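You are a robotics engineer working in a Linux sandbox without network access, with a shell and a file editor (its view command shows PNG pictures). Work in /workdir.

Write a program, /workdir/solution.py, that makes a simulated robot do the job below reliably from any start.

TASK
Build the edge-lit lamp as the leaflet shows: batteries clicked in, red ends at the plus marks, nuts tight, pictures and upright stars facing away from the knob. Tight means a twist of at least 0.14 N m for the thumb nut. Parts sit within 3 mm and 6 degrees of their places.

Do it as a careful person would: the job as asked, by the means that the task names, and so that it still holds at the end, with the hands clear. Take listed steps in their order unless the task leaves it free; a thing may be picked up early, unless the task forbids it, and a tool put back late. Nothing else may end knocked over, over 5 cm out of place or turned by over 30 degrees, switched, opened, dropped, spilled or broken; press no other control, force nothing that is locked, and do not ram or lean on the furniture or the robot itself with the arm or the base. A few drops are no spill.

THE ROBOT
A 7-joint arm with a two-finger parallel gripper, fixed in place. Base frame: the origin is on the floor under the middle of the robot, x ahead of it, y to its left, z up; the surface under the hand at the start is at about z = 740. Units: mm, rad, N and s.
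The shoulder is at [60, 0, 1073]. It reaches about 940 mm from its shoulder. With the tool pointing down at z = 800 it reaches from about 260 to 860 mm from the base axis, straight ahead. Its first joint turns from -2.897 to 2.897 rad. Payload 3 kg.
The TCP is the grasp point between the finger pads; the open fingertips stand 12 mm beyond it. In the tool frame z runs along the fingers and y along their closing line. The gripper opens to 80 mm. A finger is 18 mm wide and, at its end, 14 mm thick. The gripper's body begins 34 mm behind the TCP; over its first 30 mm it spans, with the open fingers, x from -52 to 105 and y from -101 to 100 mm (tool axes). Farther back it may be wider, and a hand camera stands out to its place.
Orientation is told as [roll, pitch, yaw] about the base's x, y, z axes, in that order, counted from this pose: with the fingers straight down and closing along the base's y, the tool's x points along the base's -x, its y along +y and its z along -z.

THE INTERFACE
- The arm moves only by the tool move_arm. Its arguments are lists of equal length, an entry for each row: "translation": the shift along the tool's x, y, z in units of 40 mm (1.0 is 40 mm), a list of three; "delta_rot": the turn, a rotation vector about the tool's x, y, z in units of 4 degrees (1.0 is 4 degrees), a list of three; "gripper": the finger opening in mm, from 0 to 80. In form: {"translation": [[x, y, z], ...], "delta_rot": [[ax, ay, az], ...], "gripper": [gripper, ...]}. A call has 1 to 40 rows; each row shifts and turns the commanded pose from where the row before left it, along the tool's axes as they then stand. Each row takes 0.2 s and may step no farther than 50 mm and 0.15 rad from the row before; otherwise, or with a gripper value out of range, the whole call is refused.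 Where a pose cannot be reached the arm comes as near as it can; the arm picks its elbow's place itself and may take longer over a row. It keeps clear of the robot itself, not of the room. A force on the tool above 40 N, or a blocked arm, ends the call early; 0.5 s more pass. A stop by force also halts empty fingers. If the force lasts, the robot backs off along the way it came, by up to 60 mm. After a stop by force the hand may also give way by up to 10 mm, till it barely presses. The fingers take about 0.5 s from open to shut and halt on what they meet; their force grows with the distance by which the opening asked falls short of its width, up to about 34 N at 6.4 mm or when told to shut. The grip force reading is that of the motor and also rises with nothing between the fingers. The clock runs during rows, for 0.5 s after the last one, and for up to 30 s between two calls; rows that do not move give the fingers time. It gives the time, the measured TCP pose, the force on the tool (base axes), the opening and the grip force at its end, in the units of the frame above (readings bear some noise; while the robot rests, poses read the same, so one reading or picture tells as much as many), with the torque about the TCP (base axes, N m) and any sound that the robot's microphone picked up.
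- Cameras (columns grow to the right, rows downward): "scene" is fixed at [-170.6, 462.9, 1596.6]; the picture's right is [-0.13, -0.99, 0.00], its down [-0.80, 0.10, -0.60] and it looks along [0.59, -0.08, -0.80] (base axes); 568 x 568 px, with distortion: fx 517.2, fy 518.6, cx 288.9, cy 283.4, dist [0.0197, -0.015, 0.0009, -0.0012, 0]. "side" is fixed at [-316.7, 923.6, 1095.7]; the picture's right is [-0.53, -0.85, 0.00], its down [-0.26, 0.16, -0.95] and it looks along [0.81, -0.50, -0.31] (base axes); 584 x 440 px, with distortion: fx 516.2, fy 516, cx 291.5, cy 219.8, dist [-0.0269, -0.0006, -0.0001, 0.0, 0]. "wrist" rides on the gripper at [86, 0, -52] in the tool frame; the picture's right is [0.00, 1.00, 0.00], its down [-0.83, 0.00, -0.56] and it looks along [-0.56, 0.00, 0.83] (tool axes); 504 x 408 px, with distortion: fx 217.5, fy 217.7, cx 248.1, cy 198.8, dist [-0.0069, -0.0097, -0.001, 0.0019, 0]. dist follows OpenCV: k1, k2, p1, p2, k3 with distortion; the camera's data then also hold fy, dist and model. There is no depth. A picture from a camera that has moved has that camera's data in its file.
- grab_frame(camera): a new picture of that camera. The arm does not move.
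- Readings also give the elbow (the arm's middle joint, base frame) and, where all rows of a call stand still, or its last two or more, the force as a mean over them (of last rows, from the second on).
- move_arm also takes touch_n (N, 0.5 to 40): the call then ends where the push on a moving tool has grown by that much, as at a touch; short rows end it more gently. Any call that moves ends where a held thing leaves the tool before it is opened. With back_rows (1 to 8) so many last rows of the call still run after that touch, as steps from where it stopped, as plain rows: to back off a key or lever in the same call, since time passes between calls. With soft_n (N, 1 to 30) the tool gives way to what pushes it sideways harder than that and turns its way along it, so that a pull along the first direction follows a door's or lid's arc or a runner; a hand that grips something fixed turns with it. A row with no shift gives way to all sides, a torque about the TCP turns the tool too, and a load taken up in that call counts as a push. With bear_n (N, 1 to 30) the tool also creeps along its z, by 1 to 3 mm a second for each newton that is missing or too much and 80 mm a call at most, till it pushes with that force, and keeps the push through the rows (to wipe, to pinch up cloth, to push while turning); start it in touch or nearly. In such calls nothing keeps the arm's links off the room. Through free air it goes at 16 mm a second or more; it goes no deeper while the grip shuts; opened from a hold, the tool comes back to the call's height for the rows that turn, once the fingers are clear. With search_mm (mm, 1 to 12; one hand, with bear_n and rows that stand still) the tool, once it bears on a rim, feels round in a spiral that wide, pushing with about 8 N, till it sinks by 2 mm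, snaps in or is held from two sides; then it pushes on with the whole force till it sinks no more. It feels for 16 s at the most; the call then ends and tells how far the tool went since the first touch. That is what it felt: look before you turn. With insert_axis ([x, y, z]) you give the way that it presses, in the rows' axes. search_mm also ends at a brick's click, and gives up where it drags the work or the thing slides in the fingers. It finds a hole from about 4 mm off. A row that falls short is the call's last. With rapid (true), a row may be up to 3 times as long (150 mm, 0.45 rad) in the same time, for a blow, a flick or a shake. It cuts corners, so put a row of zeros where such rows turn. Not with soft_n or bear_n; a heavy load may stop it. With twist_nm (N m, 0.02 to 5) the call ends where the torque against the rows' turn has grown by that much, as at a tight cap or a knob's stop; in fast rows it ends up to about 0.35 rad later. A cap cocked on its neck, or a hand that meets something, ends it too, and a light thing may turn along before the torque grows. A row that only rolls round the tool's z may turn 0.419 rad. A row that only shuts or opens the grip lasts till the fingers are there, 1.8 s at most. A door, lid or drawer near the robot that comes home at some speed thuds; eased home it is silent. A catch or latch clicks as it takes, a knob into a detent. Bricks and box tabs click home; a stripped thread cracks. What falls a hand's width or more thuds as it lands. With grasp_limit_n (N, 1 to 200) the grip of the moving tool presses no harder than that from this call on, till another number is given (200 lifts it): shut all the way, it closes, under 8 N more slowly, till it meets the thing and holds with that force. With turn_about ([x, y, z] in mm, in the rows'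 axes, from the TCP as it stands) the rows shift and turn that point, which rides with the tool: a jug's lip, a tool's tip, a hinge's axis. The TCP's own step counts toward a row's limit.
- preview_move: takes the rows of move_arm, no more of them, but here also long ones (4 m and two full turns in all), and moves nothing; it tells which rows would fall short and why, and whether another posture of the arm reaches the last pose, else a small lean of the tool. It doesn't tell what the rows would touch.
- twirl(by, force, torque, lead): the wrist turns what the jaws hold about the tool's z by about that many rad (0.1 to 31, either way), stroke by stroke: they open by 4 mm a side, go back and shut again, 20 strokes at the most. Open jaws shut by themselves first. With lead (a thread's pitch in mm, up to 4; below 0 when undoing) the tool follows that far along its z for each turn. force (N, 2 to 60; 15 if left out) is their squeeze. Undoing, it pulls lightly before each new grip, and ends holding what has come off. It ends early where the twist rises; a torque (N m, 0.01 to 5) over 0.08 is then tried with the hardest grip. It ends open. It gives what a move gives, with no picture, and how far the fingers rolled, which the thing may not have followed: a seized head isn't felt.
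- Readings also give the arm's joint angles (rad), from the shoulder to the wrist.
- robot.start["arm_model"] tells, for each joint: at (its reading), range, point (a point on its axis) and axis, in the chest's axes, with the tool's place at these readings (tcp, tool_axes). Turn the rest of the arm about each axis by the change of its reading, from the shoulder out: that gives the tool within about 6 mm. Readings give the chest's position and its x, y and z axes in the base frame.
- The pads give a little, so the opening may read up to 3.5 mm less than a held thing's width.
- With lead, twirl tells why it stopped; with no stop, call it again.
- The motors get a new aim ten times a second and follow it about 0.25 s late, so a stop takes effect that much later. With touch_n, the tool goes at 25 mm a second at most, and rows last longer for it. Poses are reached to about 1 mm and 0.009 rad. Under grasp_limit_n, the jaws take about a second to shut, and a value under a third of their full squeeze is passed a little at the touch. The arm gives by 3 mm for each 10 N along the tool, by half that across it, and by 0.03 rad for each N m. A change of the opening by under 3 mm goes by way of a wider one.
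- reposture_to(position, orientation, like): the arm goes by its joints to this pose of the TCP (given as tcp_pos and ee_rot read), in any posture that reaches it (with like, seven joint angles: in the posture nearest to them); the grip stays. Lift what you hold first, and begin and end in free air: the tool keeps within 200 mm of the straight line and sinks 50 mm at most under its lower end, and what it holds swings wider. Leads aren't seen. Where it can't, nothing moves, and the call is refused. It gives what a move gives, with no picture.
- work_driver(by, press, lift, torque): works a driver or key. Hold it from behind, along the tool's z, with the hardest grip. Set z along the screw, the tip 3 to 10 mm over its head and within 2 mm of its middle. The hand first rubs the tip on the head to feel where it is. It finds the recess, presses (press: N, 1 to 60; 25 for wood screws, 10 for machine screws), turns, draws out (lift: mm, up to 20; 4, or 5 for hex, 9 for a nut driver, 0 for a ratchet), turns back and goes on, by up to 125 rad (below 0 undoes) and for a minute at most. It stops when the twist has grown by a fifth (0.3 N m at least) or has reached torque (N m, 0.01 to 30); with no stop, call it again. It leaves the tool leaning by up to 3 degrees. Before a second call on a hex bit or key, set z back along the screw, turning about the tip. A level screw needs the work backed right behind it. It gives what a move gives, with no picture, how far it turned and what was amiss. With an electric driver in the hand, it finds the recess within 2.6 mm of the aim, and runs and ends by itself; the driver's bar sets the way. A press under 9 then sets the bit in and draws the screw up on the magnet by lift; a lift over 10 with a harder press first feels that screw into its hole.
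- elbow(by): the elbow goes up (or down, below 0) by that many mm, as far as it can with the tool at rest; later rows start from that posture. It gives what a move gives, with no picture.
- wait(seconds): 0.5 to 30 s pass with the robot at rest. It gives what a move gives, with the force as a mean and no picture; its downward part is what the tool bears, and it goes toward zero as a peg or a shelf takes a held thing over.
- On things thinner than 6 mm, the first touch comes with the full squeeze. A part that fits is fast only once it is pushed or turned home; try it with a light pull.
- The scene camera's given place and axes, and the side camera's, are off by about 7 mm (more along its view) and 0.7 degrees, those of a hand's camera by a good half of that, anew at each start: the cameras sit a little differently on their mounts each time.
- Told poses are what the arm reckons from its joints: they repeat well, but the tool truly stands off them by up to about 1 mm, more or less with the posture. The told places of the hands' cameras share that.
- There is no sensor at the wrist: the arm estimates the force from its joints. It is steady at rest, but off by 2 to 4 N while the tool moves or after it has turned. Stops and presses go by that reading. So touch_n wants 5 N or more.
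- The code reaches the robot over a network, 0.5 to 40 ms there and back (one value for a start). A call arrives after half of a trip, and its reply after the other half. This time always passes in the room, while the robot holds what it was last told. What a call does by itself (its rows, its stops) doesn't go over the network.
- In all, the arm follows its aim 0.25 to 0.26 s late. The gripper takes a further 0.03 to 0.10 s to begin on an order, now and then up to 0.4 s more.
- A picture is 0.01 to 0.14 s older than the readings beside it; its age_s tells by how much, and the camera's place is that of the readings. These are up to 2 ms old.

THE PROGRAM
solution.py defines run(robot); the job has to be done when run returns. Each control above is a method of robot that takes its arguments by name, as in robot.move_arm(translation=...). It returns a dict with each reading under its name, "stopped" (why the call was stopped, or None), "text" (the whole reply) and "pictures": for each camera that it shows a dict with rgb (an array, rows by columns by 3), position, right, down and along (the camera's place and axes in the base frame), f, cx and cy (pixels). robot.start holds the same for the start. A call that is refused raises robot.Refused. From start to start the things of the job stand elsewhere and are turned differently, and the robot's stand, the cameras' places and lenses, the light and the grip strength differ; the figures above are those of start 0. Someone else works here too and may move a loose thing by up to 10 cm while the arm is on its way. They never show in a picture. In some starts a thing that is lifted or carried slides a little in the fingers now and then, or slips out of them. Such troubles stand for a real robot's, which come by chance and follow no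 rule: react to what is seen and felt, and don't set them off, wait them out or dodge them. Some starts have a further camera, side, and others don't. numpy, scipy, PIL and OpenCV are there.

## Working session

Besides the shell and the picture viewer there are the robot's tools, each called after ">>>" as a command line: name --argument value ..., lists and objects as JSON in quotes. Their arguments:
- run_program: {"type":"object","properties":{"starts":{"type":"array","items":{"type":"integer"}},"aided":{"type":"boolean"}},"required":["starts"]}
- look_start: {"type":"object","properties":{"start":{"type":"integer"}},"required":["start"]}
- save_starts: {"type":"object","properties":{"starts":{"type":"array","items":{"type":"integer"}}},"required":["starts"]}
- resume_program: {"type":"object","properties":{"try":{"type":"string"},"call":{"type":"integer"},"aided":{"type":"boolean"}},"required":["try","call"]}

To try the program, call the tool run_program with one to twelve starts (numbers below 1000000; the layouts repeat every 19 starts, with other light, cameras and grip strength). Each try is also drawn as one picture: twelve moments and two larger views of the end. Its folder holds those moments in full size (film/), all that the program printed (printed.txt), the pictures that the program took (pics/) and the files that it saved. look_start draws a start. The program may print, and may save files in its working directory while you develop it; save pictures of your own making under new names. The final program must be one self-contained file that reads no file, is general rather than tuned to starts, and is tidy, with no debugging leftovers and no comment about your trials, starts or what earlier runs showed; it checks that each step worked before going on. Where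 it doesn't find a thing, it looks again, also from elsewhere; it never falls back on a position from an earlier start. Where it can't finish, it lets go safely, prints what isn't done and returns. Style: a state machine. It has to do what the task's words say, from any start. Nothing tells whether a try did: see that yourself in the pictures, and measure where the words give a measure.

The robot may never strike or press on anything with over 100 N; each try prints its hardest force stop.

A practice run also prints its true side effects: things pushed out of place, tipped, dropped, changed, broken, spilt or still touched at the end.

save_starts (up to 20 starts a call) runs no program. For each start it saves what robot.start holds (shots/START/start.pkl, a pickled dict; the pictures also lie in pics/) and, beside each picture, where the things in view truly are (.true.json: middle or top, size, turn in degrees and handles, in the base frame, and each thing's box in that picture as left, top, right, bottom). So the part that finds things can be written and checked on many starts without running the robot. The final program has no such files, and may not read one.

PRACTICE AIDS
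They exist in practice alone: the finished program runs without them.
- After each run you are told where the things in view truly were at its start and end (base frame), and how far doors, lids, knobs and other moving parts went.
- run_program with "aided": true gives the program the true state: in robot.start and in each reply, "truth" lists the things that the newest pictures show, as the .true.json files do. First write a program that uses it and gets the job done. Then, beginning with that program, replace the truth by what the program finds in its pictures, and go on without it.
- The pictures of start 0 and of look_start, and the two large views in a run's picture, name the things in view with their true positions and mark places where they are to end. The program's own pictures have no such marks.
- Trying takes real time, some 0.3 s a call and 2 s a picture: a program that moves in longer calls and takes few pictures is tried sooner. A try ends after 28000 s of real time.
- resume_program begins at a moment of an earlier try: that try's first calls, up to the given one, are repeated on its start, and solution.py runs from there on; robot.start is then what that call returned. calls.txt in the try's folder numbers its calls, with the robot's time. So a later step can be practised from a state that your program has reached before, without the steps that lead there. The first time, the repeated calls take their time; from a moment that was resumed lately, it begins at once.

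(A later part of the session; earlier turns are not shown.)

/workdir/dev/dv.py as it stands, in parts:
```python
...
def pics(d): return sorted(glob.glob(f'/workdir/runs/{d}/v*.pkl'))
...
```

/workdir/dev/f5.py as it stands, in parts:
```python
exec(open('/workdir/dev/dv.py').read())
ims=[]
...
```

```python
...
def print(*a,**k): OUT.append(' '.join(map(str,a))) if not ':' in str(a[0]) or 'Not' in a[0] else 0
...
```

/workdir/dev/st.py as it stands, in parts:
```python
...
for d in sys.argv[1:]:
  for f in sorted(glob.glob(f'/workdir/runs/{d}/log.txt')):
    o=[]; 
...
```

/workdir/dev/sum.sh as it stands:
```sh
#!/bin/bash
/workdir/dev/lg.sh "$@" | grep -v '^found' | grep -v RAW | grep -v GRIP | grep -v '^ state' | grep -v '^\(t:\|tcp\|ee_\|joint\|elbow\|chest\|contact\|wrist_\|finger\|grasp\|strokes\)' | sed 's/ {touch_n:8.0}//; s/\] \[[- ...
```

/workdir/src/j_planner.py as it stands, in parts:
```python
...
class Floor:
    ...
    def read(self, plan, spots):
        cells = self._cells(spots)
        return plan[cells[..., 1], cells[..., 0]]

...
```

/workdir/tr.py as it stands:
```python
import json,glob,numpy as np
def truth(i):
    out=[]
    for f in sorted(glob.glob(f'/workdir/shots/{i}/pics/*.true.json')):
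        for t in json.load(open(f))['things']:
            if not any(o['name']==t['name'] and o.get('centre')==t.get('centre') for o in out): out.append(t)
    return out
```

>>> run_program --starts '[38,39,40,41,42,43,44,46,47,48,50,51]'

```text
start 38: the program ran to its end; ended at 1415 s after 452 calls; force stops 0; side effects: none; picture: runs/016_start38/film.png
truly, at the start (base frame, mm): lamp base middle [530.0, 468.0, 769.0], turned -43.0 degrees; green light bar middle [279.0, 586.0, 749.0], turned -151.0 degrees; pink light bar middle [114.0, 657.0, 749.0], turned 20.0 degrees; blue light bar middle [173.0, 541.0, 749.0], turned -42.0 degrees; short panel middle [574.0, 217.0, 763.0], turned -61.0 degrees; short panel middle [613.0, 238.0, 763.0], turned -61.0 degrees; long panel middle [652.0, 259.0, 763.0], turned -61.0 degrees; star panel middle [690.0, 280.0, 763.0], turned -61.0 degrees; green pane middle [729.0, 301.0, 786.0], turned -61.0 degrees; pink pane middle [767.0, 322.0, 805.0], turned -61.0 degrees; blue pane middle [806.0, 344.0, 822.0], turned -61.0 degrees; slotted deck middle [350.0, 715.0, 773.0], turned -34.0 degrees; battery middle [417.0, 397.0, 747.0], turned 148.0 degrees; battery middle [270.0, 373.0, 747.0], turned -49.0 degrees; battery middle [717.0, 484.0, 747.0], turned 140.0 degrees; thumb nut middle [357.0, 401.0, 747.0], turned 145.0 degrees
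truly, at the end (base frame, mm): lamp base middle [524.0, 463.0, 769.0], turned -42.0 degrees; green light bar middle [498.0, 433.0, 760.0], turned 138.0 degrees; pink light bar middle [516.0, 453.0, 760.0], turned -42.0 degrees; blue light bar middle [535.0, 475.0, 760.0], turned -42.0 degrees; short panel middle [449.0, 532.0, 768.0], turned 48.0 degrees; short panel middle [599.0, 394.0, 768.0], turned 48.0 degrees; long panel middle [576.0, 520.0, 768.0], turned -42.0 degrees; star panel middle [472.0, 406.0, 768.0], turned -42.0 degrees; green pane middle [497.0, 432.0, 803.0], turned -43.0 degrees; pink pane middle [518.0, 456.0, 822.0], turned -43.0 degrees; blue pane middle [536.0, 477.0, 839.0], turned -43.0 degrees; slotted deck middle [524.0, 463.0, 798.0], turned -43.0 degrees; battery middle [514.0, 537.0, 762.0], turned -43.0 degrees; battery middle [556.0, 499.0, 762.0], turned -42.0 degrees; battery middle [598.0, 460.0, 762.0], turned -42.0 degrees; thumb nut middle [548.0, 336.0, 797.0], turned 74.0 degrees
FIT: the battery did not go in
FIT: the battery did not go in
FIT: the battery did not go in
The lamp is built.

start 39: the program ran to its end; ended at 1514 s after 560 calls; force stops 1, the hardest at 40 N; side effects: none; picture: runs/016_start39/film.png
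truly, at the start (base frame, mm): lamp base middle [606.0, 522.0, 769.0], turned -58.0 degrees; green light bar middle [273.0, 570.0, 749.0], turned -47.0 degrees; pink light bar middle [313.0, 579.0, 749.0], turned 138.0 degrees; blue light bar middle [232.0, 549.0, 749.0], turned -55.0 degrees; short panel middle [679.0, 143.0, 763.0], turned -33.0 degrees; short panel middle [703.0, 179.0, 763.0], turned -33.0 degrees; long panel middle [727.0, 216.0, 763.0], turned -33.0 degrees; star panel middle [751.0, 253.0, 763.0], turned -33.0 degrees; green pane middle [776.0, 290.0, 786.0], turned -33.0 degrees; pink pane middle [800.0, 326.0, 805.0], turned -33.0 degrees; blue pane middle [824.0, 363.0, 822.0], turned -33.0 degrees; slotted deck middle [383.0, 706.0, 773.0], turned -45.0 degrees; battery middle [479.0, 447.0, 747.0], turned -33.0 degrees; battery middle [581.0, 238.0, 747.0], turned 68.0 degrees; battery middle [515.0, 385.0, 747.0], turned 100.0 degrees; thumb nut middle [395.0, 498.0, 747.0], turned -98.0 degrees
truly, at the end (base frame, mm): lamp base middle [519.0, 495.0, 769.0], turned -53.0 degrees; green light bar middle [487.0, 472.0, 760.0], turned 127.0 degrees; pink light bar middle [510.0, 489.0, 760.0], turned -53.0 degrees; blue light bar middle [532.0, 505.0, 760.0], turned 127.0 degrees; short panel middle [458.0, 577.0, 768.0], turned 37.0 degrees; short panel middle [580.0, 414.0, 768.0], turned 37.0 degrees; long panel middle [581.0, 541.0, 768.0], turned -53.0 degrees; star panel middle [458.0, 450.0, 768.0], turned -53.0 degrees; green pane middle [776.0, 289.0, 786.0], turned -33.0 degrees; pink pane middle [508.0, 487.0, 822.0], turned -53.0 degrees; blue pane middle [536.0, 508.0, 839.0], turned -53.0 degrees; slotted deck middle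 [519.0, 496.0, 798.0], turned -53.0 degrees; battery middle [523.0, 570.0, 762.0], turned -53.0 degrees; battery middle [592.0, 479.0, 762.0], turned -53.0 degrees; battery middle [557.0, 525.0, 762.0], turned -53.0 degrees; thumb nut middle [519.0, 366.0, 797.0], turned -169.0 degrees
PRESS: a move was stopped in row 2: the force on the tool passed its limit at 40 N (the readings are from after the stop); the commanded pose is now the measured one
PRESS: the blue pane is not in its place
SURVEY: no blue pane was found
SURVEY: no blue pane was found
Not done: blue pane, pink pane, green pane

start 40: the program ran to its end; ended at 370 s after 226 calls; force stops 0; side effects: none; picture: runs/016_start40/film.png
truly, at the start (base frame, mm): lamp base middle [558.0, 546.0, 769.0], turned -53.0 degrees; green light bar middle [119.0, 637.0, 749.0], turned 132.0 degrees; pink light bar middle [225.0, 608.0, 749.0], turned -28.0 degrees; blue light bar middle [457.0, 456.0, 749.0], turned -32.0 degrees; short panel middle [614.0, 128.0, 763.0], turned -23.0 degrees; short panel middle [632.0, 168.0, 763.0], turned -23.0 degrees; long panel middle [649.0, 209.0, 763.0], turned -23.0 degrees; star panel middle [667.0, 249.0, 763.0], turned -23.0 degrees; green pane middle [684.0, 289.0, 786.0], turned -23.0 degrees; pink pane middle [702.0, 330.0, 805.0], turned -23.0 degrees; blue pane middle [719.0, 370.0, 822.0], turned -23.0 degrees; slotted deck middle [342.0, 720.0, 773.0], turned -55.0 degrees; battery middle [740.0, 455.0, 747.0], turned 150.0 degrees; battery middle [260.0, 476.0, 747.0], turned -66.0 degrees; battery middle [385.0, 399.0, 747.0], turned -128.0 degrees; thumb nut middle [368.0, 446.0, 747.0], turned -64.0 degrees
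truly, at the end (base frame, mm): lamp base middle [512.0, 526.0, 769.0], turned -43.0 degrees; green light bar middle [249.0, 618.0, 747.0], turned 88.0 degrees; pink light bar middle [504.0, 518.0, 760.0], turned 137.0 degrees; blue light bar middle [523.0, 538.0, 760.0], turned 137.0 degrees; short panel middle [614.0, 128.0, 763.0], turned -23.0 degrees; short panel middle [632.0, 168.0, 763.0], turned -23.0 degrees; long panel middle [649.0, 209.0, 763.0], turned -23.0 degrees; star panel middle [667.0, 249.0, 763.0], turned -23.0 degrees; green pane middle [684.0, 289.0, 786.0], turned -23.0 degrees; pink pane middle [702.0, 330.0, 805.0], turned -23.0 degrees; blue pane middle [719.0, 370.0, 822.0], turned -23.0 degrees; slotted deck middle [342.0, 720.0, 773.0], turned -55.0 degrees; battery middle [740.0, 455.0, 747.0], turned 150.0 degrees; battery middle [260.0, 476.0, 747.0], turned -66.0 degrees; battery middle [385.0, 399.0, 747.0], turned -128.0 degrees; thumb nut middle [368.0, 446.0, 747.0], turned -64.0 degrees
FIT: the green bar did not go in
FIT: the green bar did not go in
FIT: the green bar did not go in
PARK: the green bar slipped out of the fingers
PICK: the green bar slipped out of the fingers
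PICK: the green bar is not where it was
PICK: the green bar is not where it was
PICK: the green bar is not where it was
PICK: the green bar is not where it was
Not done: green bar, battery, battery, battery, long panel, left panel, right panel, star panel, deck, nut, nut, nut, nut, blue pane, pink pane, green pane

start 41: the program ran to its end; ended at 547 s after 312 calls; force stops 0; side effects: none; picture: runs/016_start41/film.png
truly, at the start (base frame, mm): lamp base middle [495.0, 646.0, 769.0], turned 47.0 degrees; green light bar middle [264.0, 688.0, 749.0], turned 136.0 degrees; pink light bar middle [111.0, 689.0, 749.0], turned 150.0 degrees; blue light bar middle [196.0, 549.0, 749.0], turned -50.0 degrees; short panel middle [565.0, 260.0, 763.0], turned -40.0 degrees; short panel middle [593.0, 294.0, 763.0], turned -40.0 degrees; long panel middle [621.0, 327.0, 763.0], turned -40.0 degrees; star panel middle [650.0, 361.0, 763.0], turned -40.0 degrees; green pane middle [678.0, 395.0, 786.0], turned -40.0 degrees; pink pane middle [706.0, 428.0, 805.0], turned -40.0 degrees; blue pane middle [735.0, 462.0, 822.0], turned -40.0 degrees; slotted deck middle [294.0, 829.0, 773.0], turned -49.0 degrees; battery middle [199.0, 677.0, 747.0], turned -27.0 degrees; battery middle [584.0, 490.0, 747.0], turned 145.0 degrees; battery middle [598.0, 546.0, 747.0], turned -175.0 degrees; thumb nut middle [251.0, 634.0, 747.0], turned 52.0 degrees
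truly, at the end (base frame, mm): lamp base middle [426.0, 571.0, 769.0], turned -21.0 degrees; green light bar middle [264.0, 688.0, 749.0], turned 136.0 degrees; pink light bar middle [422.0, 560.0, 760.0], turned -21.0 degrees; blue light bar middle [462.0, 575.0, 764.0], turned -26.0 degrees; short panel middle [521.0, 187.0, 763.0], turned -36.0 degrees; short panel middle [547.0, 223.0, 763.0], turned -36.0 degrees; long panel middle [573.0, 258.0, 763.0], turned -36.0 degrees; star panel middle [599.0, 294.0, 763.0], turned -36.0 degrees; green pane middle [623.0, 329.0, 786.0], turned -36.0 degrees; pink pane middle [649.0, 364.0, 805.0], turned -36.0 degrees; blue pane middle [674.0, 399.0, 822.0], turned -36.0 degrees; slotted deck middle [294.0, 829.0, 773.0], turned -49.0 degrees; battery middle [199.0, 677.0, 747.0], turned -27.0 degrees; battery middle [135.0, 737.0, 747.0], turned -45.0 degrees; battery middle [230.0, 583.0, 747.0], turned 0.0 degrees; thumb nut middle [251.0, 634.0, 747.0], turned 52.0 degrees
PICK: the battery slipped out of the fingers
PULL_RACK: the blue bar is in the way and can't be reached
PULL_RACK: the blue bar is in the way and can't be reached
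PULL_RACK: the blue bar can't be reached
PICK: the blue bar is not where it was
PRESS: the blue bar does not sit in its place
PRESS: the blue bar does not sit in its place
PRESS: the blue bar does not sit in its place
PRESS: the blue bar does not sit in its place
PRESS: the blue bar does not sit in its place
Not done: blue bar, green bar, battery, battery, battery, long panel, left panel, right panel, star panel, deck, nut, nut, nut, nut, blue pane, pink pane, green pane

start 42: the program ran to its end; ended at 1501 s after 543 calls; force stops 0; side effects: none; picture: runs/016_start42/film.png
truly, at the start (base frame, mm): lamp base middle [409.0, 551.0, 769.0], turned 137.0 degrees; green light bar middle [86.0, 622.0, 749.0], turned -35.0 degrees; pink light bar middle [120.0, 673.0, 749.0], turned -45.0 degrees; blue light bar middle [74.0, 562.0, 749.0], turned -45.0 degrees; short panel middle [526.0, 222.0, 763.0], turned -42.0 degrees; short panel middle [555.0, 255.0, 763.0], turned -42.0 degrees; long panel middle [585.0, 287.0, 763.0], turned -42.0 degrees; star panel middle [614.0, 320.0, 763.0], turned -42.0 degrees; green pane middle [644.0, 352.0, 786.0], turned -42.0 degrees; pink pane middle [674.0, 385.0, 805.0], turned -42.0 degrees; blue pane middle [703.0, 418.0, 822.0], turned -42.0 degrees; slotted deck middle [232.0, 752.0, 773.0], turned -34.0 degrees; battery middle [540.0, 456.0, 747.0], turned -167.0 degrees; battery middle [428.0, 217.0, 747.0], turned 140.0 degrees; battery middle [356.0, 236.0, 747.0], turned 173.0 degrees; thumb nut middle [212.0, 556.0, 747.0], turned -163.0 degrees
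truly, at the end (base frame, mm): lamp base middle [411.0, 553.0, 769.0], turned 136.0 degrees; green light bar middle [439.0, 581.0, 760.0], turned -44.0 degrees; pink light bar middle [419.0, 562.0, 760.0], turned -44.0 degrees; blue light bar middle [399.0, 540.0, 762.0], turned -44.0 degrees; short panel middle [484.0, 482.0, 768.0], turned -134.0 degrees; short panel middle [337.0, 623.0, 768.0], turned -134.0 degrees; long panel middle [358.0, 497.0, 768.0], turned -44.0 degrees; star panel middle [464.0, 608.0, 768.0], turned 136.0 degrees; green pane middle [439.0, 583.0, 803.0], turned 136.0 degrees; pink pane middle [419.0, 562.0, 822.0], turned 136.0 degrees; blue pane middle [406.0, 549.0, 839.0], turned 136.0 degrees; slotted deck middle [411.0, 553.0, 798.0], turned 136.0 degrees; battery middle [378.0, 518.0, 762.0], turned 137.0 degrees; battery middle [420.0, 478.0, 762.0], turned 136.0 degrees; battery middle [337.0, 557.0, 762.0], turned 137.0 degrees; thumb nut middle [283.0, 568.0, 797.0], turned -52.0 degrees
PULL_RACK: the battery can't be reached
PICK: the nut slipped out of the fingers
FIT: the green pane did not go in
FIT: the green pane did not go in
PRESS: the blue pane is not in its place
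SURVEY: no blue pane was found
SURVEY: no blue pane was found
Not done: blue pane, pink pane, green pane

start 43: the program ran to its end; ended at 528 s after 314 calls; force stops 0; side effects: none; picture: runs/016_start43/film.png
truly, at the start (base frame, mm): lamp base middle [580.0, 474.0, 769.0], turned -45.0 degrees; green light bar middle [264.0, 566.0, 749.0], turned -41.0 degrees; pink light bar middle [347.0, 469.0, 749.0], turned 38.0 degrees; blue light bar middle [329.0, 609.0, 749.0], turned 139.0 degrees; short panel middle [618.0, 199.0, 763.0], turned -55.0 degrees; short panel middle [654.0, 224.0, 763.0], turned -55.0 degrees; long panel middle [690.0, 249.0, 763.0], turned -55.0 degrees; star panel middle [726.0, 275.0, 763.0], turned -55.0 degrees; green pane middle [761.0, 300.0, 786.0], turned -55.0 degrees; pink pane middle [797.0, 326.0, 805.0], turned -55.0 degrees; blue pane middle [833.0, 351.0, 822.0], turned -55.0 degrees; slotted deck middle [420.0, 730.0, 773.0], turned -61.0 degrees; battery middle [493.0, 366.0, 747.0], turned 154.0 degrees; battery middle [704.0, 538.0, 747.0], turned 174.0 degrees; battery middle [361.0, 384.0, 747.0], turned -56.0 degrees; thumb nut middle [239.0, 503.0, 747.0], turned 108.0 degrees
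truly, at the end (base frame, mm): lamp base middle [551.0, 481.0, 769.0], turned -44.0 degrees; green light bar middle [273.0, 576.0, 747.0], turned -42.0 degrees; pink light bar middle [542.0, 473.0, 760.0], turned -44.0 degrees; blue light bar middle [561.0, 492.0, 760.0], turned -44.0 degrees; short panel middle [618.0, 199.0, 763.0], turned -55.0 degrees; short panel middle [654.0, 224.0, 763.0], turned -55.0 degrees; long panel middle [690.0, 249.0, 763.0], turned -55.0 degrees; star panel middle [726.0, 275.0, 763.0], turned -55.0 degrees; green pane middle [761.0, 300.0, 786.0], turned -55.0 degrees; pink pane middle [797.0, 326.0, 805.0], turned -55.0 degrees; blue pane middle [833.0, 351.0, 822.0], turned -55.0 degrees; slotted deck middle [420.0, 730.0, 773.0], turned -61.0 degrees; battery middle [493.0, 366.0, 747.0], turned 154.0 degrees; battery middle [704.0, 538.0, 747.0], turned 174.0 degrees; battery middle [361.0, 384.0, 747.0], turned -56.0 degrees; thumb nut middle [239.0, 503.0, 747.0], turned 108.0 degrees
PICK: the pink bar slipped out of the fingers
PICK: the pink bar is not where it was
PICK: the green bar slipped out of the fingers
PICK: the green bar is not where it was
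PULL_RACK: the mat is in the rack's way
PULL_RACK: the mat is in the rack's way
PICK: the green bar is not where it was
PULL_RACK: the mat is in the rack's way
PULL_RACK: the mat is in the rack's way
PULL_RACK: the mat is in the rack's way
PICK: the green bar is not where it was
Not done: green bar, battery, battery, battery, long panel, left panel, right panel, star panel, deck, nut, nut, nut, nut, blue pane, pink pane, green pane

start 44: the program ran to its end; ended at 1407 s after 477 calls; force stops 1, the hardest at 40 N; side effects: none; picture: runs/016_start44/film.png
truly, at the start (base frame, mm): lamp base middle [216.0, 688.0, 769.0], turned -22.0 degrees; green light bar middle [-63.0, 504.0, 749.0], turned 6.0 degrees; pink light bar middle [69.0, 440.0, 749.0], turned -17.0 degrees; blue light bar middle [-120.0, 442.0, 749.0], turned -178.0 degrees; short panel middle [469.0, 480.0, 763.0], turned -3.0 degrees; short panel middle [472.0, 524.0, 763.0], turned -3.0 degrees; long panel middle [474.0, 567.0, 763.0], turned -3.0 degrees; star panel middle [477.0, 611.0, 763.0], turned -3.0 degrees; green pane middle [479.0, 655.0, 786.0], turned -3.0 degrees; pink pane middle [481.0, 699.0, 805.0], turned -3.0 degrees; blue pane middle [484.0, 743.0, 822.0], turned -3.0 degrees; slotted deck middle [-79.0, 723.0, 773.0], turned 0.0 degrees; battery middle [352.0, 403.0, 747.0], turned 158.0 degrees; battery middle [-15.0, 584.0, 747.0], turned -96.0 degrees; battery middle [53.0, 579.0, 747.0], turned -108.0 degrees; thumb nut middle [156.0, 414.0, 747.0], turned -15.0 degrees
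truly, at the end (base frame, mm): lamp base middle [188.0, 651.0, 769.0], turned -28.0 degrees; green light bar middle [168.0, 615.0, 760.0], turned 152.0 degrees; pink light bar middle [182.0, 641.0, 760.0], turned 152.0 degrees; blue light bar middle [195.0, 665.0, 760.0], turned 152.0 degrees; short panel middle [97.0, 698.0, 768.0], turned 62.0 degrees; short panel middle [278.0, 603.0, 768.0], turned 62.0 degrees; long panel middle [223.0, 719.0, 768.0], turned -28.0 degrees; star panel middle [151.0, 583.0, 768.0], turned -28.0 degrees; green pane middle [479.0, 655.0, 786.0], turned -3.0 degrees; pink pane middle [181.0, 639.0, 822.0], turned -28.0 degrees; blue pane middle [197.0, 669.0, 839.0], turned -28.0 degrees; slotted deck middle [188.0, 651.0, 798.0], turned -28.0 degrees; battery middle [260.0, 667.0, 762.0], turned -28.0 degrees; battery middle [159.0, 720.0, 762.0], turned -28.0 degrees; battery middle [209.0, 694.0, 762.0], turned -28.0 degrees; thumb nut middle [242.0, 534.0, 797.0], turned -71.0 degrees
PRESS: the blue pane is not in its place
SURVEY: no blue pane was found
SURVEY: no blue pane was found
Not done: blue pane, pink pane, green pane

start 46: the program ran to its end; ended at 627 s after 361 calls; force stops 0; side effects: none; picture: runs/016_start46/film.png
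truly, at the start (base frame, mm): lamp base middle [528.0, 546.0, 769.0], turned -49.0 degrees; green light bar middle [222.0, 622.0, 749.0], turned -20.0 degrees; pink light bar middle [388.0, 627.0, 749.0], turned -137.0 degrees; blue light bar middle [155.0, 529.0, 749.0], turned -56.0 degrees; short panel middle [549.0, 209.0, 763.0], turned -48.0 degrees; short panel middle [581.0, 239.0, 763.0], turned -48.0 degrees; long panel middle [614.0, 268.0, 763.0], turned -48.0 degrees; star panel middle [646.0, 298.0, 763.0], turned -48.0 degrees; green pane middle [679.0, 328.0, 786.0], turned -48.0 degrees; pink pane middle [711.0, 357.0, 805.0], turned -48.0 degrees; blue pane middle [744.0, 387.0, 822.0], turned -48.0 degrees; slotted deck middle [324.0, 782.0, 773.0], turned -53.0 degrees; battery middle [365.0, 345.0, 747.0], turned -168.0 degrees; battery middle [437.0, 292.0, 752.0], turned 144.0 degrees; battery middle [392.0, 402.0, 747.0], turned 124.0 degrees; thumb nut middle [351.0, 472.0, 747.0], turned -116.0 degrees
truly, at the end (base frame, mm): lamp base middle [493.0, 543.0, 769.0], turned -39.0 degrees; green light bar middle [467.0, 512.0, 760.0], turned -39.0 degrees; pink light bar middle [485.0, 534.0, 760.0], turned 142.0 degrees; blue light bar middle [502.0, 556.0, 760.0], turned 141.0 degrees; short panel middle [413.0, 607.0, 768.0], turned 51.0 degrees; short panel middle [572.0, 480.0, 768.0], turned 51.0 degrees; long panel middle [541.0, 604.0, 768.0], turned -39.0 degrees; star panel middle [445.0, 483.0, 768.0], turned -39.0 degrees; green pane middle [679.0, 328.0, 786.0], turned -48.0 degrees; pink pane middle [711.0, 358.0, 805.0], turned -48.0 degrees; blue pane middle [744.0, 387.0, 822.0], turned -48.0 degrees; slotted deck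 middle [324.0, 782.0, 773.0], turned -52.0 degrees; battery middle [522.0, 582.0, 762.0], turned -38.0 degrees; battery middle [567.0, 546.0, 762.0], turned -39.0 degrees; battery middle [478.0, 617.0, 762.0], turned -39.0 degrees; thumb nut middle [351.0, 472.0, 747.0], turned -116.0 degrees
FIT: the lamp is not where it was
FIT: the lamp is not where it was
FIT: the lamp is not where it was
FIT: the lamp is not where it was
FIT: the lamp is not where it was
FIT: the lamp is not where it was
FIT: the lamp is not where it was
FIT: the lamp is not where it was
FIT: the lamp is not where it was
Not done: deck, nut, nut, nut, nut, blue pane, pink pane, green pane

start 47: the program ran to its end; ended at 560 s after 295 calls; force stops 0; side effects: none; picture: runs/016_start47/film.png
truly, at the start (base frame, mm): lamp base middle [549.0, 487.0, 769.0], turned -41.0 degrees; green light bar middle [295.0, 557.0, 749.0], turned -72.0 degrees; pink light bar middle [100.0, 552.0, 749.0], turned 133.0 degrees; blue light bar middle [175.0, 596.0, 749.0], turned -171.0 degrees; short panel middle [633.0, 179.0, 763.0], turned -40.0 degrees; short panel middle [661.0, 213.0, 763.0], turned -40.0 degrees; long panel middle [689.0, 246.0, 763.0], turned -40.0 degrees; star panel middle [718.0, 280.0, 763.0], turned -40.0 degrees; green pane middle [746.0, 314.0, 786.0], turned -40.0 degrees; pink pane middle [774.0, 347.0, 805.0], turned -40.0 degrees; blue pane middle [803.0, 381.0, 822.0], turned -40.0 degrees; slotted deck middle [352.0, 724.0, 773.0], turned -55.0 degrees; battery middle [393.0, 439.0, 747.0], turned 130.0 degrees; battery middle [498.0, 243.0, 747.0], turned 24.0 degrees; battery middle [369.0, 316.0, 747.0], turned -150.0 degrees; thumb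 nut middle [207.0, 455.0, 747.0], turned 24.0 degrees
truly, at the end (base frame, mm): lamp base middle [519.0, 504.0, 769.0], turned -41.0 degrees; green light bar middle [492.0, 474.0, 760.0], turned 139.0 degrees; pink light bar middle [511.0, 495.0, 760.0], turned -42.0 degrees; blue light bar middle [529.0, 516.0, 760.0], turned 139.0 degrees; short panel middle [632.0, 179.0, 763.0], turned -40.0 degrees; short panel middle [661.0, 213.0, 763.0], turned -40.0 degrees; long panel middle [691.0, 245.0, 763.0], turned -40.0 degrees; star panel middle [717.0, 280.0, 763.0], turned -40.0 degrees; green pane middle [746.0, 313.0, 786.0], turned -40.0 degrees; pink pane middle [774.0, 347.0, 805.0], turned -40.0 degrees; blue pane middle [802.0, 381.0, 822.0], turned -40.0 degrees; slotted deck middle [352.0, 724.0, 773.0], turned -55.0 degrees; battery middle [550.0, 541.0, 762.0], turned -42.0 degrees; battery middle [593.0, 503.0, 762.0], turned -41.0 degrees; battery middle [508.0, 579.0, 762.0], turned -42.0 degrees; thumb nut middle [207.0, 455.0, 747.0], turned 24.0 degrees
FIT: the long panel did not go in
FIT: the long panel did not go in
FIT: the long panel did not go in
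FIT: the long panel did not go in
FIT: the long panel did not go in
FIT: the long panel did not go in
FIT: the long panel did not go in
FIT: the long panel did not go in
FIT: the long panel did not go in
Not done: long panel, left panel, right panel, star panel, deck, nut, nut, nut, nut, blue pane, pink pane, green pane

start 48: the program ran to its end; ended at 1462 s after 522 calls; force stops 0; side effects: none; picture: runs/016_start48/film.png
truly, at the start (base frame, mm): lamp base middle [590.0, 570.0, 769.0], turned -63.0 degrees; green light bar middle [305.0, 610.0, 749.0], turned -51.0 degrees; pink light bar middle [415.0, 523.0, 749.0], turned 139.0 degrees; blue light bar middle [213.0, 599.0, 749.0], turned 132.0 degrees; short panel middle [656.0, 202.0, 763.0], turned -34.0 degrees; short panel middle [681.0, 238.0, 763.0], turned -34.0 degrees; long panel middle [705.0, 274.0, 763.0], turned -34.0 degrees; star panel middle [730.0, 311.0, 763.0], turned -34.0 degrees; green pane middle [755.0, 347.0, 786.0], turned -34.0 degrees; pink pane middle [780.0, 383.0, 805.0], turned -34.0 degrees; blue pane middle [805.0, 419.0, 822.0], turned -34.0 degrees; slotted deck middle [350.0, 756.0, 773.0], turned -53.0 degrees; battery middle [555.0, 394.0, 747.0], turned 117.0 degrees; battery middle [572.0, 324.0, 747.0], turned 56.0 degrees; battery middle [583.0, 189.0, 747.0], turned 131.0 degrees; thumb nut middle [403.0, 444.0, 747.0], turned -82.0 degrees
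truly, at the end (base frame, mm): lamp base middle [503.0, 516.0, 769.0], turned -44.0 degrees; green light bar middle [475.0, 488.0, 760.0], turned 136.0 degrees; pink light bar middle [495.0, 508.0, 760.0], turned -44.0 degrees; blue light bar middle [513.0, 528.0, 760.0], turned -44.0 degrees; short panel middle [429.0, 587.0, 768.0], turned 46.0 degrees; short panel middle [576.0, 446.0, 768.0], turned 46.0 degrees; long panel middle [556.0, 572.0, 768.0], turned -44.0 degrees; star panel middle [449.0, 461.0, 768.0], turned -44.0 degrees; green pane middle [755.0, 347.0, 786.0], turned -34.0 degrees; pink pane middle [492.0, 506.0, 822.0], turned -44.0 degrees; blue pane middle [517.0, 531.0, 839.0], turned -44.0 degrees; slotted deck middle [503.0, 516.0, 798.0], turned -44.0 degrees; battery middle [494.0, 591.0, 762.0], turned -44.0 degrees; battery middle [576.0, 512.0, 762.0], turned -43.0 degrees; battery middle [535.0, 551.0, 762.0], turned -43.0 degrees; thumb nut middle [374.0, 531.0, 797.0], turned -148.0 degrees
PRESS: the blue pane is not in its place
SURVEY: no blue pane was found
SURVEY: no blue pane was found
Not done: blue pane, pink pane, green pane

start 50: the program ran to its end; ended at 180 s after 149 calls; force stops 0; side effects: none; picture: runs/016_start50/film.png
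truly, at the start (base frame, mm): lamp base middle [541.0, 509.0, 769.0], turned 29.0 degrees; green light bar middle [341.0, 472.0, 749.0], turned 126.0 degrees; pink light bar middle [164.0, 735.0, 749.0], turned 53.0 degrees; blue light bar middle [242.0, 578.0, 749.0], turned -140.0 degrees; short panel middle [608.0, 229.0, 763.0], turned -59.0 degrees; short panel middle [645.0, 252.0, 763.0], turned -59.0 degrees; long panel middle [683.0, 275.0, 763.0], turned -59.0 degrees; star panel middle [720.0, 298.0, 763.0], turned -59.0 degrees; green pane middle [758.0, 321.0, 786.0], turned -59.0 degrees; pink pane middle [796.0, 344.0, 805.0], turned -59.0 degrees; blue pane middle [833.0, 367.0, 822.0], turned -59.0 degrees; slotted deck middle [375.0, 699.0, 773.0], turned -46.0 degrees; battery middle [606.0, 111.0, 747.0], turned 101.0 degrees; battery middle [273.0, 409.0, 747.0], turned -128.0 degrees; battery middle [354.0, 308.0, 747.0], turned 152.0 degrees; thumb nut middle [233.0, 447.0, 747.0], turned -56.0 degrees
truly, at the end (base frame, mm): lamp base middle [541.0, 509.0, 769.0], turned 29.0 degrees; green light bar middle [341.0, 472.0, 749.0], turned 126.0 degrees; pink light bar middle [164.0, 735.0, 749.0], turned 53.0 degrees; blue light bar middle [242.0, 578.0, 749.0], turned -140.0 degrees; short panel middle [608.0, 229.0, 763.0], turned -59.0 degrees; short panel middle [645.0, 252.0, 763.0], turned -59.0 degrees; long panel middle [683.0, 275.0, 763.0], turned -59.0 degrees; star panel middle [720.0, 298.0, 763.0], turned -59.0 degrees; green pane middle [758.0, 321.0, 786.0], turned -59.0 degrees; pink pane middle [796.0, 344.0, 805.0], turned -59.0 degrees; blue pane middle [833.0, 367.0, 822.0], turned -59.0 degrees; slotted deck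 middle [375.0, 699.0, 773.0], turned -46.0 degrees; battery middle [606.0, 111.0, 747.0], turned 101.0 degrees; battery middle [273.0, 409.0, 747.0], turned -128.0 degrees; battery middle [354.0, 308.0, 747.0], turned 152.0 degrees; thumb nut middle [233.0, 447.0, 747.0], turned -56.0 degrees
SURVEY: the base plate was not felt
SURVEY: the base was not seen from above
SURVEY: the base was not seen from above
SURVEY: the base was not seen from above
SURVEY: the base was not seen from above
SURVEY: the base was not seen from above
SURVEY: the base was not seen from above
SURVEY: the base was not seen from above
SURVEY: the base was not seen from above
Not done: pink bar, blue bar, green bar, battery, battery, battery, long panel, left panel, right panel, star panel, deck, nut, nut, nut, nut, blue pane, pink pane, green pane

start 51: the program ran to its end; ended at 345 s after 257 calls; force stops 0; side effects: none; picture: runs/016_start51/film.png
truly, at the start (base frame, mm): lamp base middle [559.0, 559.0, 769.0], turned 124.0 degrees; green light bar middle [208.0, 640.0, 749.0], turned -38.0 degrees; pink light bar middle [290.0, 652.0, 749.0], turned -40.0 degrees; blue light bar middle [214.0, 545.0, 749.0], turned -27.0 degrees; short panel middle [649.0, 284.0, 763.0], turned -45.0 degrees; short panel middle [679.0, 316.0, 763.0], turned -45.0 degrees; long panel middle [710.0, 347.0, 763.0], turned -45.0 degrees; star panel middle [741.0, 378.0, 763.0], turned -45.0 degrees; green pane middle [772.0, 410.0, 786.0], turned -45.0 degrees; pink pane middle [803.0, 441.0, 805.0], turned -45.0 degrees; blue pane middle [834.0, 472.0, 822.0], turned -45.0 degrees; slotted deck middle [352.0, 759.0, 773.0], turned -47.0 degrees; battery middle [371.0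, 385.0, 747.0], turned 138.0 degrees; battery middle [341.0, 549.0, 747.0], turned 53.0 degrees; battery middle [549.0, 266.0, 747.0], turned 13.0 degrees; thumb nut middle [327.0, 477.0, 747.0], turned -14.0 degrees
truly, at the end (base frame, mm): lamp base middle [558.0, 561.0, 769.0], turned 124.0 degrees; green light bar middle [208.0, 640.0, 749.0], turned -38.0 degrees; pink light bar middle [290.0, 652.0, 749.0], turned -40.0 degrees; blue light bar middle [214.0, 545.0, 749.0], turned -27.0 degrees; short panel middle [649.0, 284.0, 763.0], turned -45.0 degrees; short panel middle [679.0, 316.0, 763.0], turned -45.0 degrees; long panel middle [710.0, 347.0, 763.0], turned -45.0 degrees; star panel middle [741.0, 378.0, 763.0], turned -45.0 degrees; green pane middle [772.0, 410.0, 786.0], turned -45.0 degrees; pink pane middle [803.0, 441.0, 805.0], turned -45.0 degrees; blue pane middle [834.0, 472.0, 822.0], turned -45.0 degrees; slotted deck middle [352.0, 759.0, 773.0], turned -47.0 degrees; battery middle [371.0, 385.0, 747.0], turned 138.0 degrees; battery middle [341.0, 549.0, 747.0], turned 53.0 degrees; battery middle [549.0, 266.0, 747.0], turned 13.0 degrees; thumb nut middle [327.0, 477.0, 747.0], turned -14.0 degrees
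SURVEY: the base plate was not felt
SURVEY: the base plate was not felt
SURVEY: the base plate was not felt
SURVEY: the base plate was not felt
SURVEY: the base plate was not felt
SURVEY: the base plate was not felt
SURVEY: the base was not seen from above
SURVEY: the base was not seen from above
SURVEY: the base was not seen from above
Not done: pink bar, blue bar, green bar, battery, battery, battery, long panel, left panel, right panel, star panel, deck, nut, nut, nut, nut, blue pane, pink pane, green pane
```

```bash
cd /workdir; cat dev/lg.sh; ls runs/016_start38 | head -5; dev/sum.sh 016_start51 0 50 | cut -c1-3500
```

```text
#!/bin/bash
# lg.sh RUN FROM TO WIDTH : compact log (plain unstopped moves are left out unless ALL=1)
awk -v a=${2:-0} -v b=${3:-99999} '{ if ($1 ~ /^[0-9]+$/) n=$1; if (n>=a && n<=b) print }' /workdir/runs/$1/log.txt | grep -v ' picture$' | ( [ -n "$ALL" ] && cat || grep -Ev '^ +[0-9]+ t[0-9.]+ (move [0-9]+|repo 0) \{\} .*g[0-9./]+ $' ) | sed "s/, /,/g; s/{}//; s/  */ /g; s/the force on the tool changed by as much as was asked.*as far as the tool got/TOUCH/; s/the force on the tool changed by as much.*/TOUCH/; s/'insert_axis': \[[^]]*\],\?//; s/'//g; s/{grasp_limit_n: 200.0}/GRIP/; s/ T\[[^]]*\]//; s/: /:/g" | sed "s,\] \([01]\.[0-9]*\) \[.*,] \1," | cut -c1-${4:-260}
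calls.txt
film
film.png
log.txt
pics
STATE SURVEY;36 t45.1 move 10 [559.5,542.0,763.4] F[-1.8,-1.0,5.7] g0.0/28.6 ;SETBACK the base plate was not felt;STATE RECOVER;STATE SURVEY;
```

View /workdir/runs/016_start38/film.png

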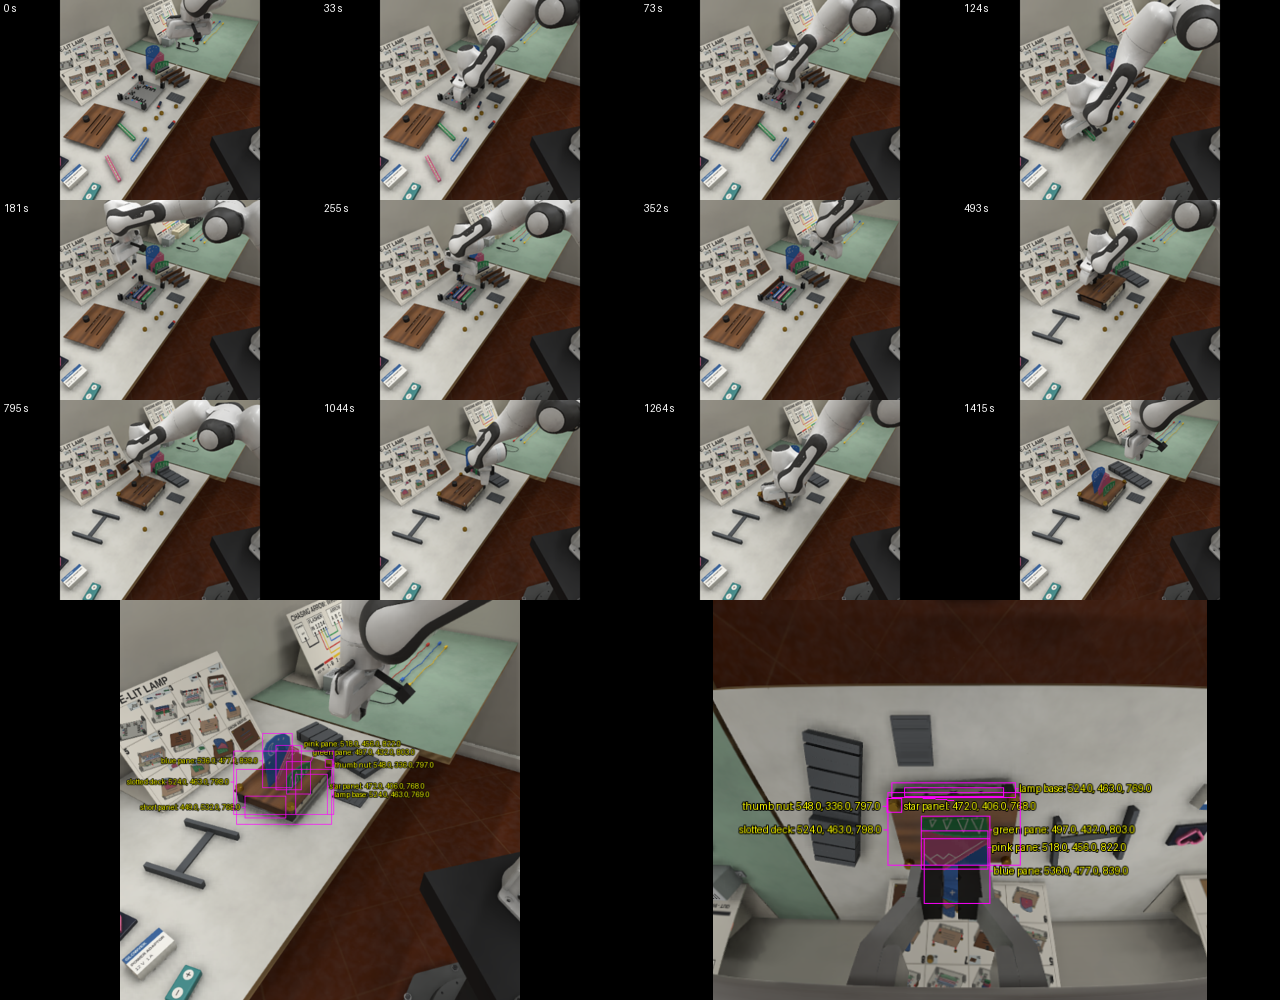

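```bash
cd /workdir; ls runs/016_start38 | grep -v '^[vs]0'; cat > dev/c1.py <<'E'
exec(open('/workdir/dev/dv.py').read())
for i in (38,39,40,41,42,43,44,46,47,48,50,51):
    d=f'016_start{i}'; fs=pics(d); T=truth(i%19)
    ls=[l for l in open(f'/workdir/runs/{d}/log.txt') if 'touch_n' in l][:1]
    pre=[l for l in open(f'/workdir/runs/{d}/log.txt')]; k=pre.index(ls[0])
    z=lambda l:l.split('} ')[1].split(']')[0].split(',')[2]
    fnd=[l for l in pre if l.startswith('found')]
    print(i,'start z',z(pre[k-1]),'end',z(ls[0]),ls[0].split(' F')[1][:22], fnd[0].split(')]')[-1].strip() if fnd else '')
E
python dev/c1.py; ALL=1 dev/lg.sh 016_start50 0 70 170 | grep -v STATE | cut -c1-150 | head -60
```

```text
calls.txt
film
film.png
log.txt
pics
printed.txt
solution.py
38 start z  773.7 end  763.3 [-0.9, -1.2, 1.6] T[0. 740.0999999999999 [ 3.  -1.3 -1.6  5.8 -1.9 -1.9]
39 start z  763.4 end  763.4 [-0.4, -0.3, 0.5] T[-0 740.1999999999999 [ 1.5  3.8 -8.5 -0.4 -0.3 -3.2]
40 start z  773.6 end  762.7 [-4.0, 2.1, 0.6] T[-0. 739.5 [ 2.9  4.9  1.9  0.7 -2.3 -3.9]
41 start z  764.1 end  762.8 [0.3, -0.4, 0.7] T[-0. 739.5999999999999 [-4.5  0.1 -8.8  5.7  4.2  4. ]
42 start z  763.3 end  763.3 [-0.4, -0.3, 0.2] T[0. 740.0999999999999 [ 0.6 -0.1 -6.5 -6.8  4.8  3.6]
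43 start z  775.1 end  762.4 [-1.7, -0.1, 0.7] T[0. 739.1999999999999 [ 0.4 -2.7  3.5 -6.7 -0.6  1.3]
44 start z  770.6 end  763.4 [1.1, -1.1, -0.1] T[0. 740.1999999999999 [-4.2 -3.9 -5.   4.5 -2.  -1.3]
46 start z  771.2 end  763.0 [-0.8, -0.9, 1.0] T[-0 739.8 [ 1.3  2.8  2.8  1.8 -4.5 -6.7]
47 start z  774.9 end  764.0 [-0.3, -0.2, 2.2] T[-0 740.8 [-2.5 -0.7  8.1 -2.8  2.7  4.9]
48 start z  772.8 end  763.2 [-0.5, 2.0, -0.3] T[-0 740.0 [-1.5 -2.2  0.2  0.1 -0.1  0.2]
50 start z  786.0 end  767.7 [1.4, -0.8, -1.0] T[0. 
51 start z  778.9 end  763.4 [-1.8, -1.0, 5.7] T[-0 
 2 t2.6 repo 0 [186.7,586.5,1060.4] [-0.002,0.223,1.358] F[-0.3,-3.2,1.3] g79.9/0.1 
 3 t4.0 move 2 [187.2,586.5,1060.2] [-0.002,0.223,1.358] F[-0.1,-2.7,0.3] g0.0/15.6 
 5 t5.4 repo 0 [420.8,479.5,1059.5] [0.007,0.222,0.93] F[-0.6,-2.4,1.0] g0.0/16.1 
 6 t6.3 move 2 [420.0,480.0,1059.9] [0.002,0.218,0.928] F[0.6,-1.7,0.9] g0.0/16.2 
 8 t7.7 repo 0 [587.6,285.2,1059.8] [0.002,0.222,0.499] F[-0.2,-1.1,1.1] g0.0/15.1 
 9 t8.7 move 2 [587.6,286.6,1059.6] [0.0,0.222,0.499] F[1.0,-1.5,0.6] g0.0/15.3 
 11 t12.6 repo 0 [539.4,509.8,864.6] [-0.002,-0.002,-0.75] F[-0.4,2.4,0.0] g0.0/15.2 
 12 t13.5 move 2 [539.7,509.5,864.9] [0.0,-0.002,-0.75] F[-0.8,1.5,-0.4] g0.0/15.2 
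 14 t16.7 repo 0 [539.6,509.9,865.0] [0.002,0.002,0.815] F[-0.7,-2.0,1.5] g0.0/15.8 
 15 t17.6 move 2 [539.7,509.8,865.1] [0.0,0.002,0.813] F[-0.7,-1.7,1.6] g0.0/15.3 
 17 t20.7 repo 0 [539.9,510.2,865.3] [0.0,0.002,2.386] F[-1.8,-4.5,2.2] g0.0/15.5 
 18 t21.6 move 2 [539.8,510.1,865.1] [0.002,0.0,2.384] F[-2.2,-5.4,2.0] g0.0/15.4 
 20 t24.7 repo 0 [539.6,510.1,865.1] [0.002,0.002,-2.325] F[-2.4,-4.2,1.9] g0.0/15.6 
 21 t25.7 move 2 [539.7,510.1,865.2] [0.002,0.002,-2.326] F[-1.8,-4.1,1.0] g0.0/14.8 
 23 t28.9 move 12 [552.4,457.3,786.0] [0.002,0.002,-2.326] F[-1.9,-3.4,1.7] g0.0/15.4 
 24 t31.5 move 10 {touch_n:8.0} [552.4,457.5,767.7] [0.002,0.002,-2.326] F[1.4,-0.8,-1.0] g0.0/15.7 
SETBACK the base plate was not felt
 25 t32.6 move 2 GRIP [552.4,457.5,767.6] [0.002,0.002,-2.326] F[0.4,-0.2,-1.3] g11.9/0.0 
 26 t33.7 move 3 [552.0,457.9,797.3] [0.002,0.002,-2.326] F[0.1,-0.5,-0.6] g11.9/0.0 
 28 t35.0 move 1 [552.1,457.1,814.0] [0.002,0.002,-2.326] F[0.0,-1.0,-0.9] g0.0/15.4 
 29 t40.0 repo 0 [587.3,286.2,1060.1] [0.002,0.216,0.499] F[1.4,2.4,-0.9] g0.0/16.3 
 30 t40.9 move 2 [587.2,286.2,1060.2] [0.002,0.216,0.499] F[1.6,2.4,-1.0] g0.0/15.4 
 32 t42.5 repo 0 [419.5,480.3,1060.3] [0.0,0.216,0.927] F[1.8,0.1,-0.2] g0.0/16.1 
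 33 t43.4 move 2 [420.3,480.3,1060.4] [0.002,0.217,0.925] F[0.7,1.0,-0.7] g0.0/15.4 
 35 t44.9 repo 0 [186.4,587.0,1060.0] [-0.002,0.225,1.355] F[0.3,1.1,-0.8] g0.0/16.0 
 36 t45.8 move 2 [187.4,585.9,1059.9] [0.0,0.223,1.353] F[2.2,1.6,-0.5] g0.0/15.7 
 38 t50.0 repo 0 [546.9,512.7,865.2] [-0.004,0.0,-0.761] F[0.5,6.5,-1.1] g0.0/15.5 
 39 t50.9 move 2 [546.5,512.9,865.4] [-0.003,0.0,-0.759] F[1.1,5.6,-0.8] g0.0/16.0 
SETBACK the base was not seen from above
 41 t52.2 move 2 GRIP [546.5,512.9,865.4] [-0.003,0.0,-0.759] F[0.9,5.7,-0.6] g11.9/0.0 
 42 t53.4 move 3 [546.1,512.8,894.6] [-0.003,0.0,-0.759] F[2.3,4.8,-2.5] g11.9/0.1 
 44 t56.2 repo 0 [587.1,285.9,1060.2] [0.003,0.222,0.494] F[1.1,2.0,0.3] g11.9/0.0 
 45 t57.4 move 2 [587.3,286.0,1060.0] [0.003,0.222,0.494] F[1.5,2.2,-0.4] g0.0/16.0 
 47 t59.6 repo 0 [421.1,480.1,1060.5] [0.003,0.218,0.928] F[2.2,1.2,-0.7] g0.0/15.7 
 48 t61.2 move 2 [420.4,480.1,1060.6] [0.003,0.218,0.928] F[1.8,2.0,-0.9] g0.0/16.2 
 50 t62.7 repo 0 [185.7,586.6,1060.0] [-0.002,0.22,1.356] F[1.2,1.3,-0.5] g0.0/15.1 
 51 t63.6 move 2 [186.9,586.4,1060.2] [0.002,0.22,1.356] F[2.5,0.8,-1.3] g0.0/15.5 
 53 t67.7 repo 0 [545.9,512.6,864.7] [0.004,0.002,-0.759] F[1.3,4.7,-2.3] g0.0/16.6 
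 54 t68.6 move 2 [545.8,512.9,864.6] [0.004,0.002,-0.759] F[1.0,5.3,-1.3] g0.0/16.3 
SETBACK the base was not seen from above
 56 t70.0 move 2 GRIP [545.8,512.9,864.7] [0.004,0.002,-0.759] F[0.8,5.3,-1.4] g11.9/0.1 
 57 t71.1 move 3 [545.7,512.9,894.5] [0.002,0.002,-0.759] F[1.3,4.5,-2.0] g11.9/0.0 
 59 t74.0 repo 0 [587.0,286.5,1059.9] [-0.002,0.218,0.495] F[2.1,2.1,-0.8] g11.9/0.0 
 60 t75.1 move 2 [587.0,286.5,1059.9] [-0.003,0.218,0.495] F[2.4,2.4,-0.6] g0.0/15.5 
 62 t77.3 repo 0 [421.5,479.2,1060.1] [-0.002,0.22,0.923] F[2.2,1.6,-1.2] g0.0/15.3 
 63 t79.0 move 2 [420.2,480.5,1060.0] [-0.002,0.22,0.923] F[1.6,0.7,-1.4] g0.0/15.6 
 65 t81.2 repo 0 [188.1,586.4,1059.6] [-0.002,0.222,1.356] F[1.1,0.5,-1.8] g0.0/15.7 
 66 t82.9 move 2 [187.1,586.3,1059.7] [-0.002,0.222,1.356] F[1.5,1.1,-1.6] g0.0/15.8 
 68 t87.0 repo 0 [546.1,513.1,865.1] [0.0,0.007,-0.761] F[1.7,5.4,-1.9] g0.0/15.6 
 69 t87.9 move 2 [546.1,513.1,865.1] [0.0,0.005,-0.757] F[1.8,5.2,-1.1] g0.0/15.5 
SETBACK the base was not seen from above
```

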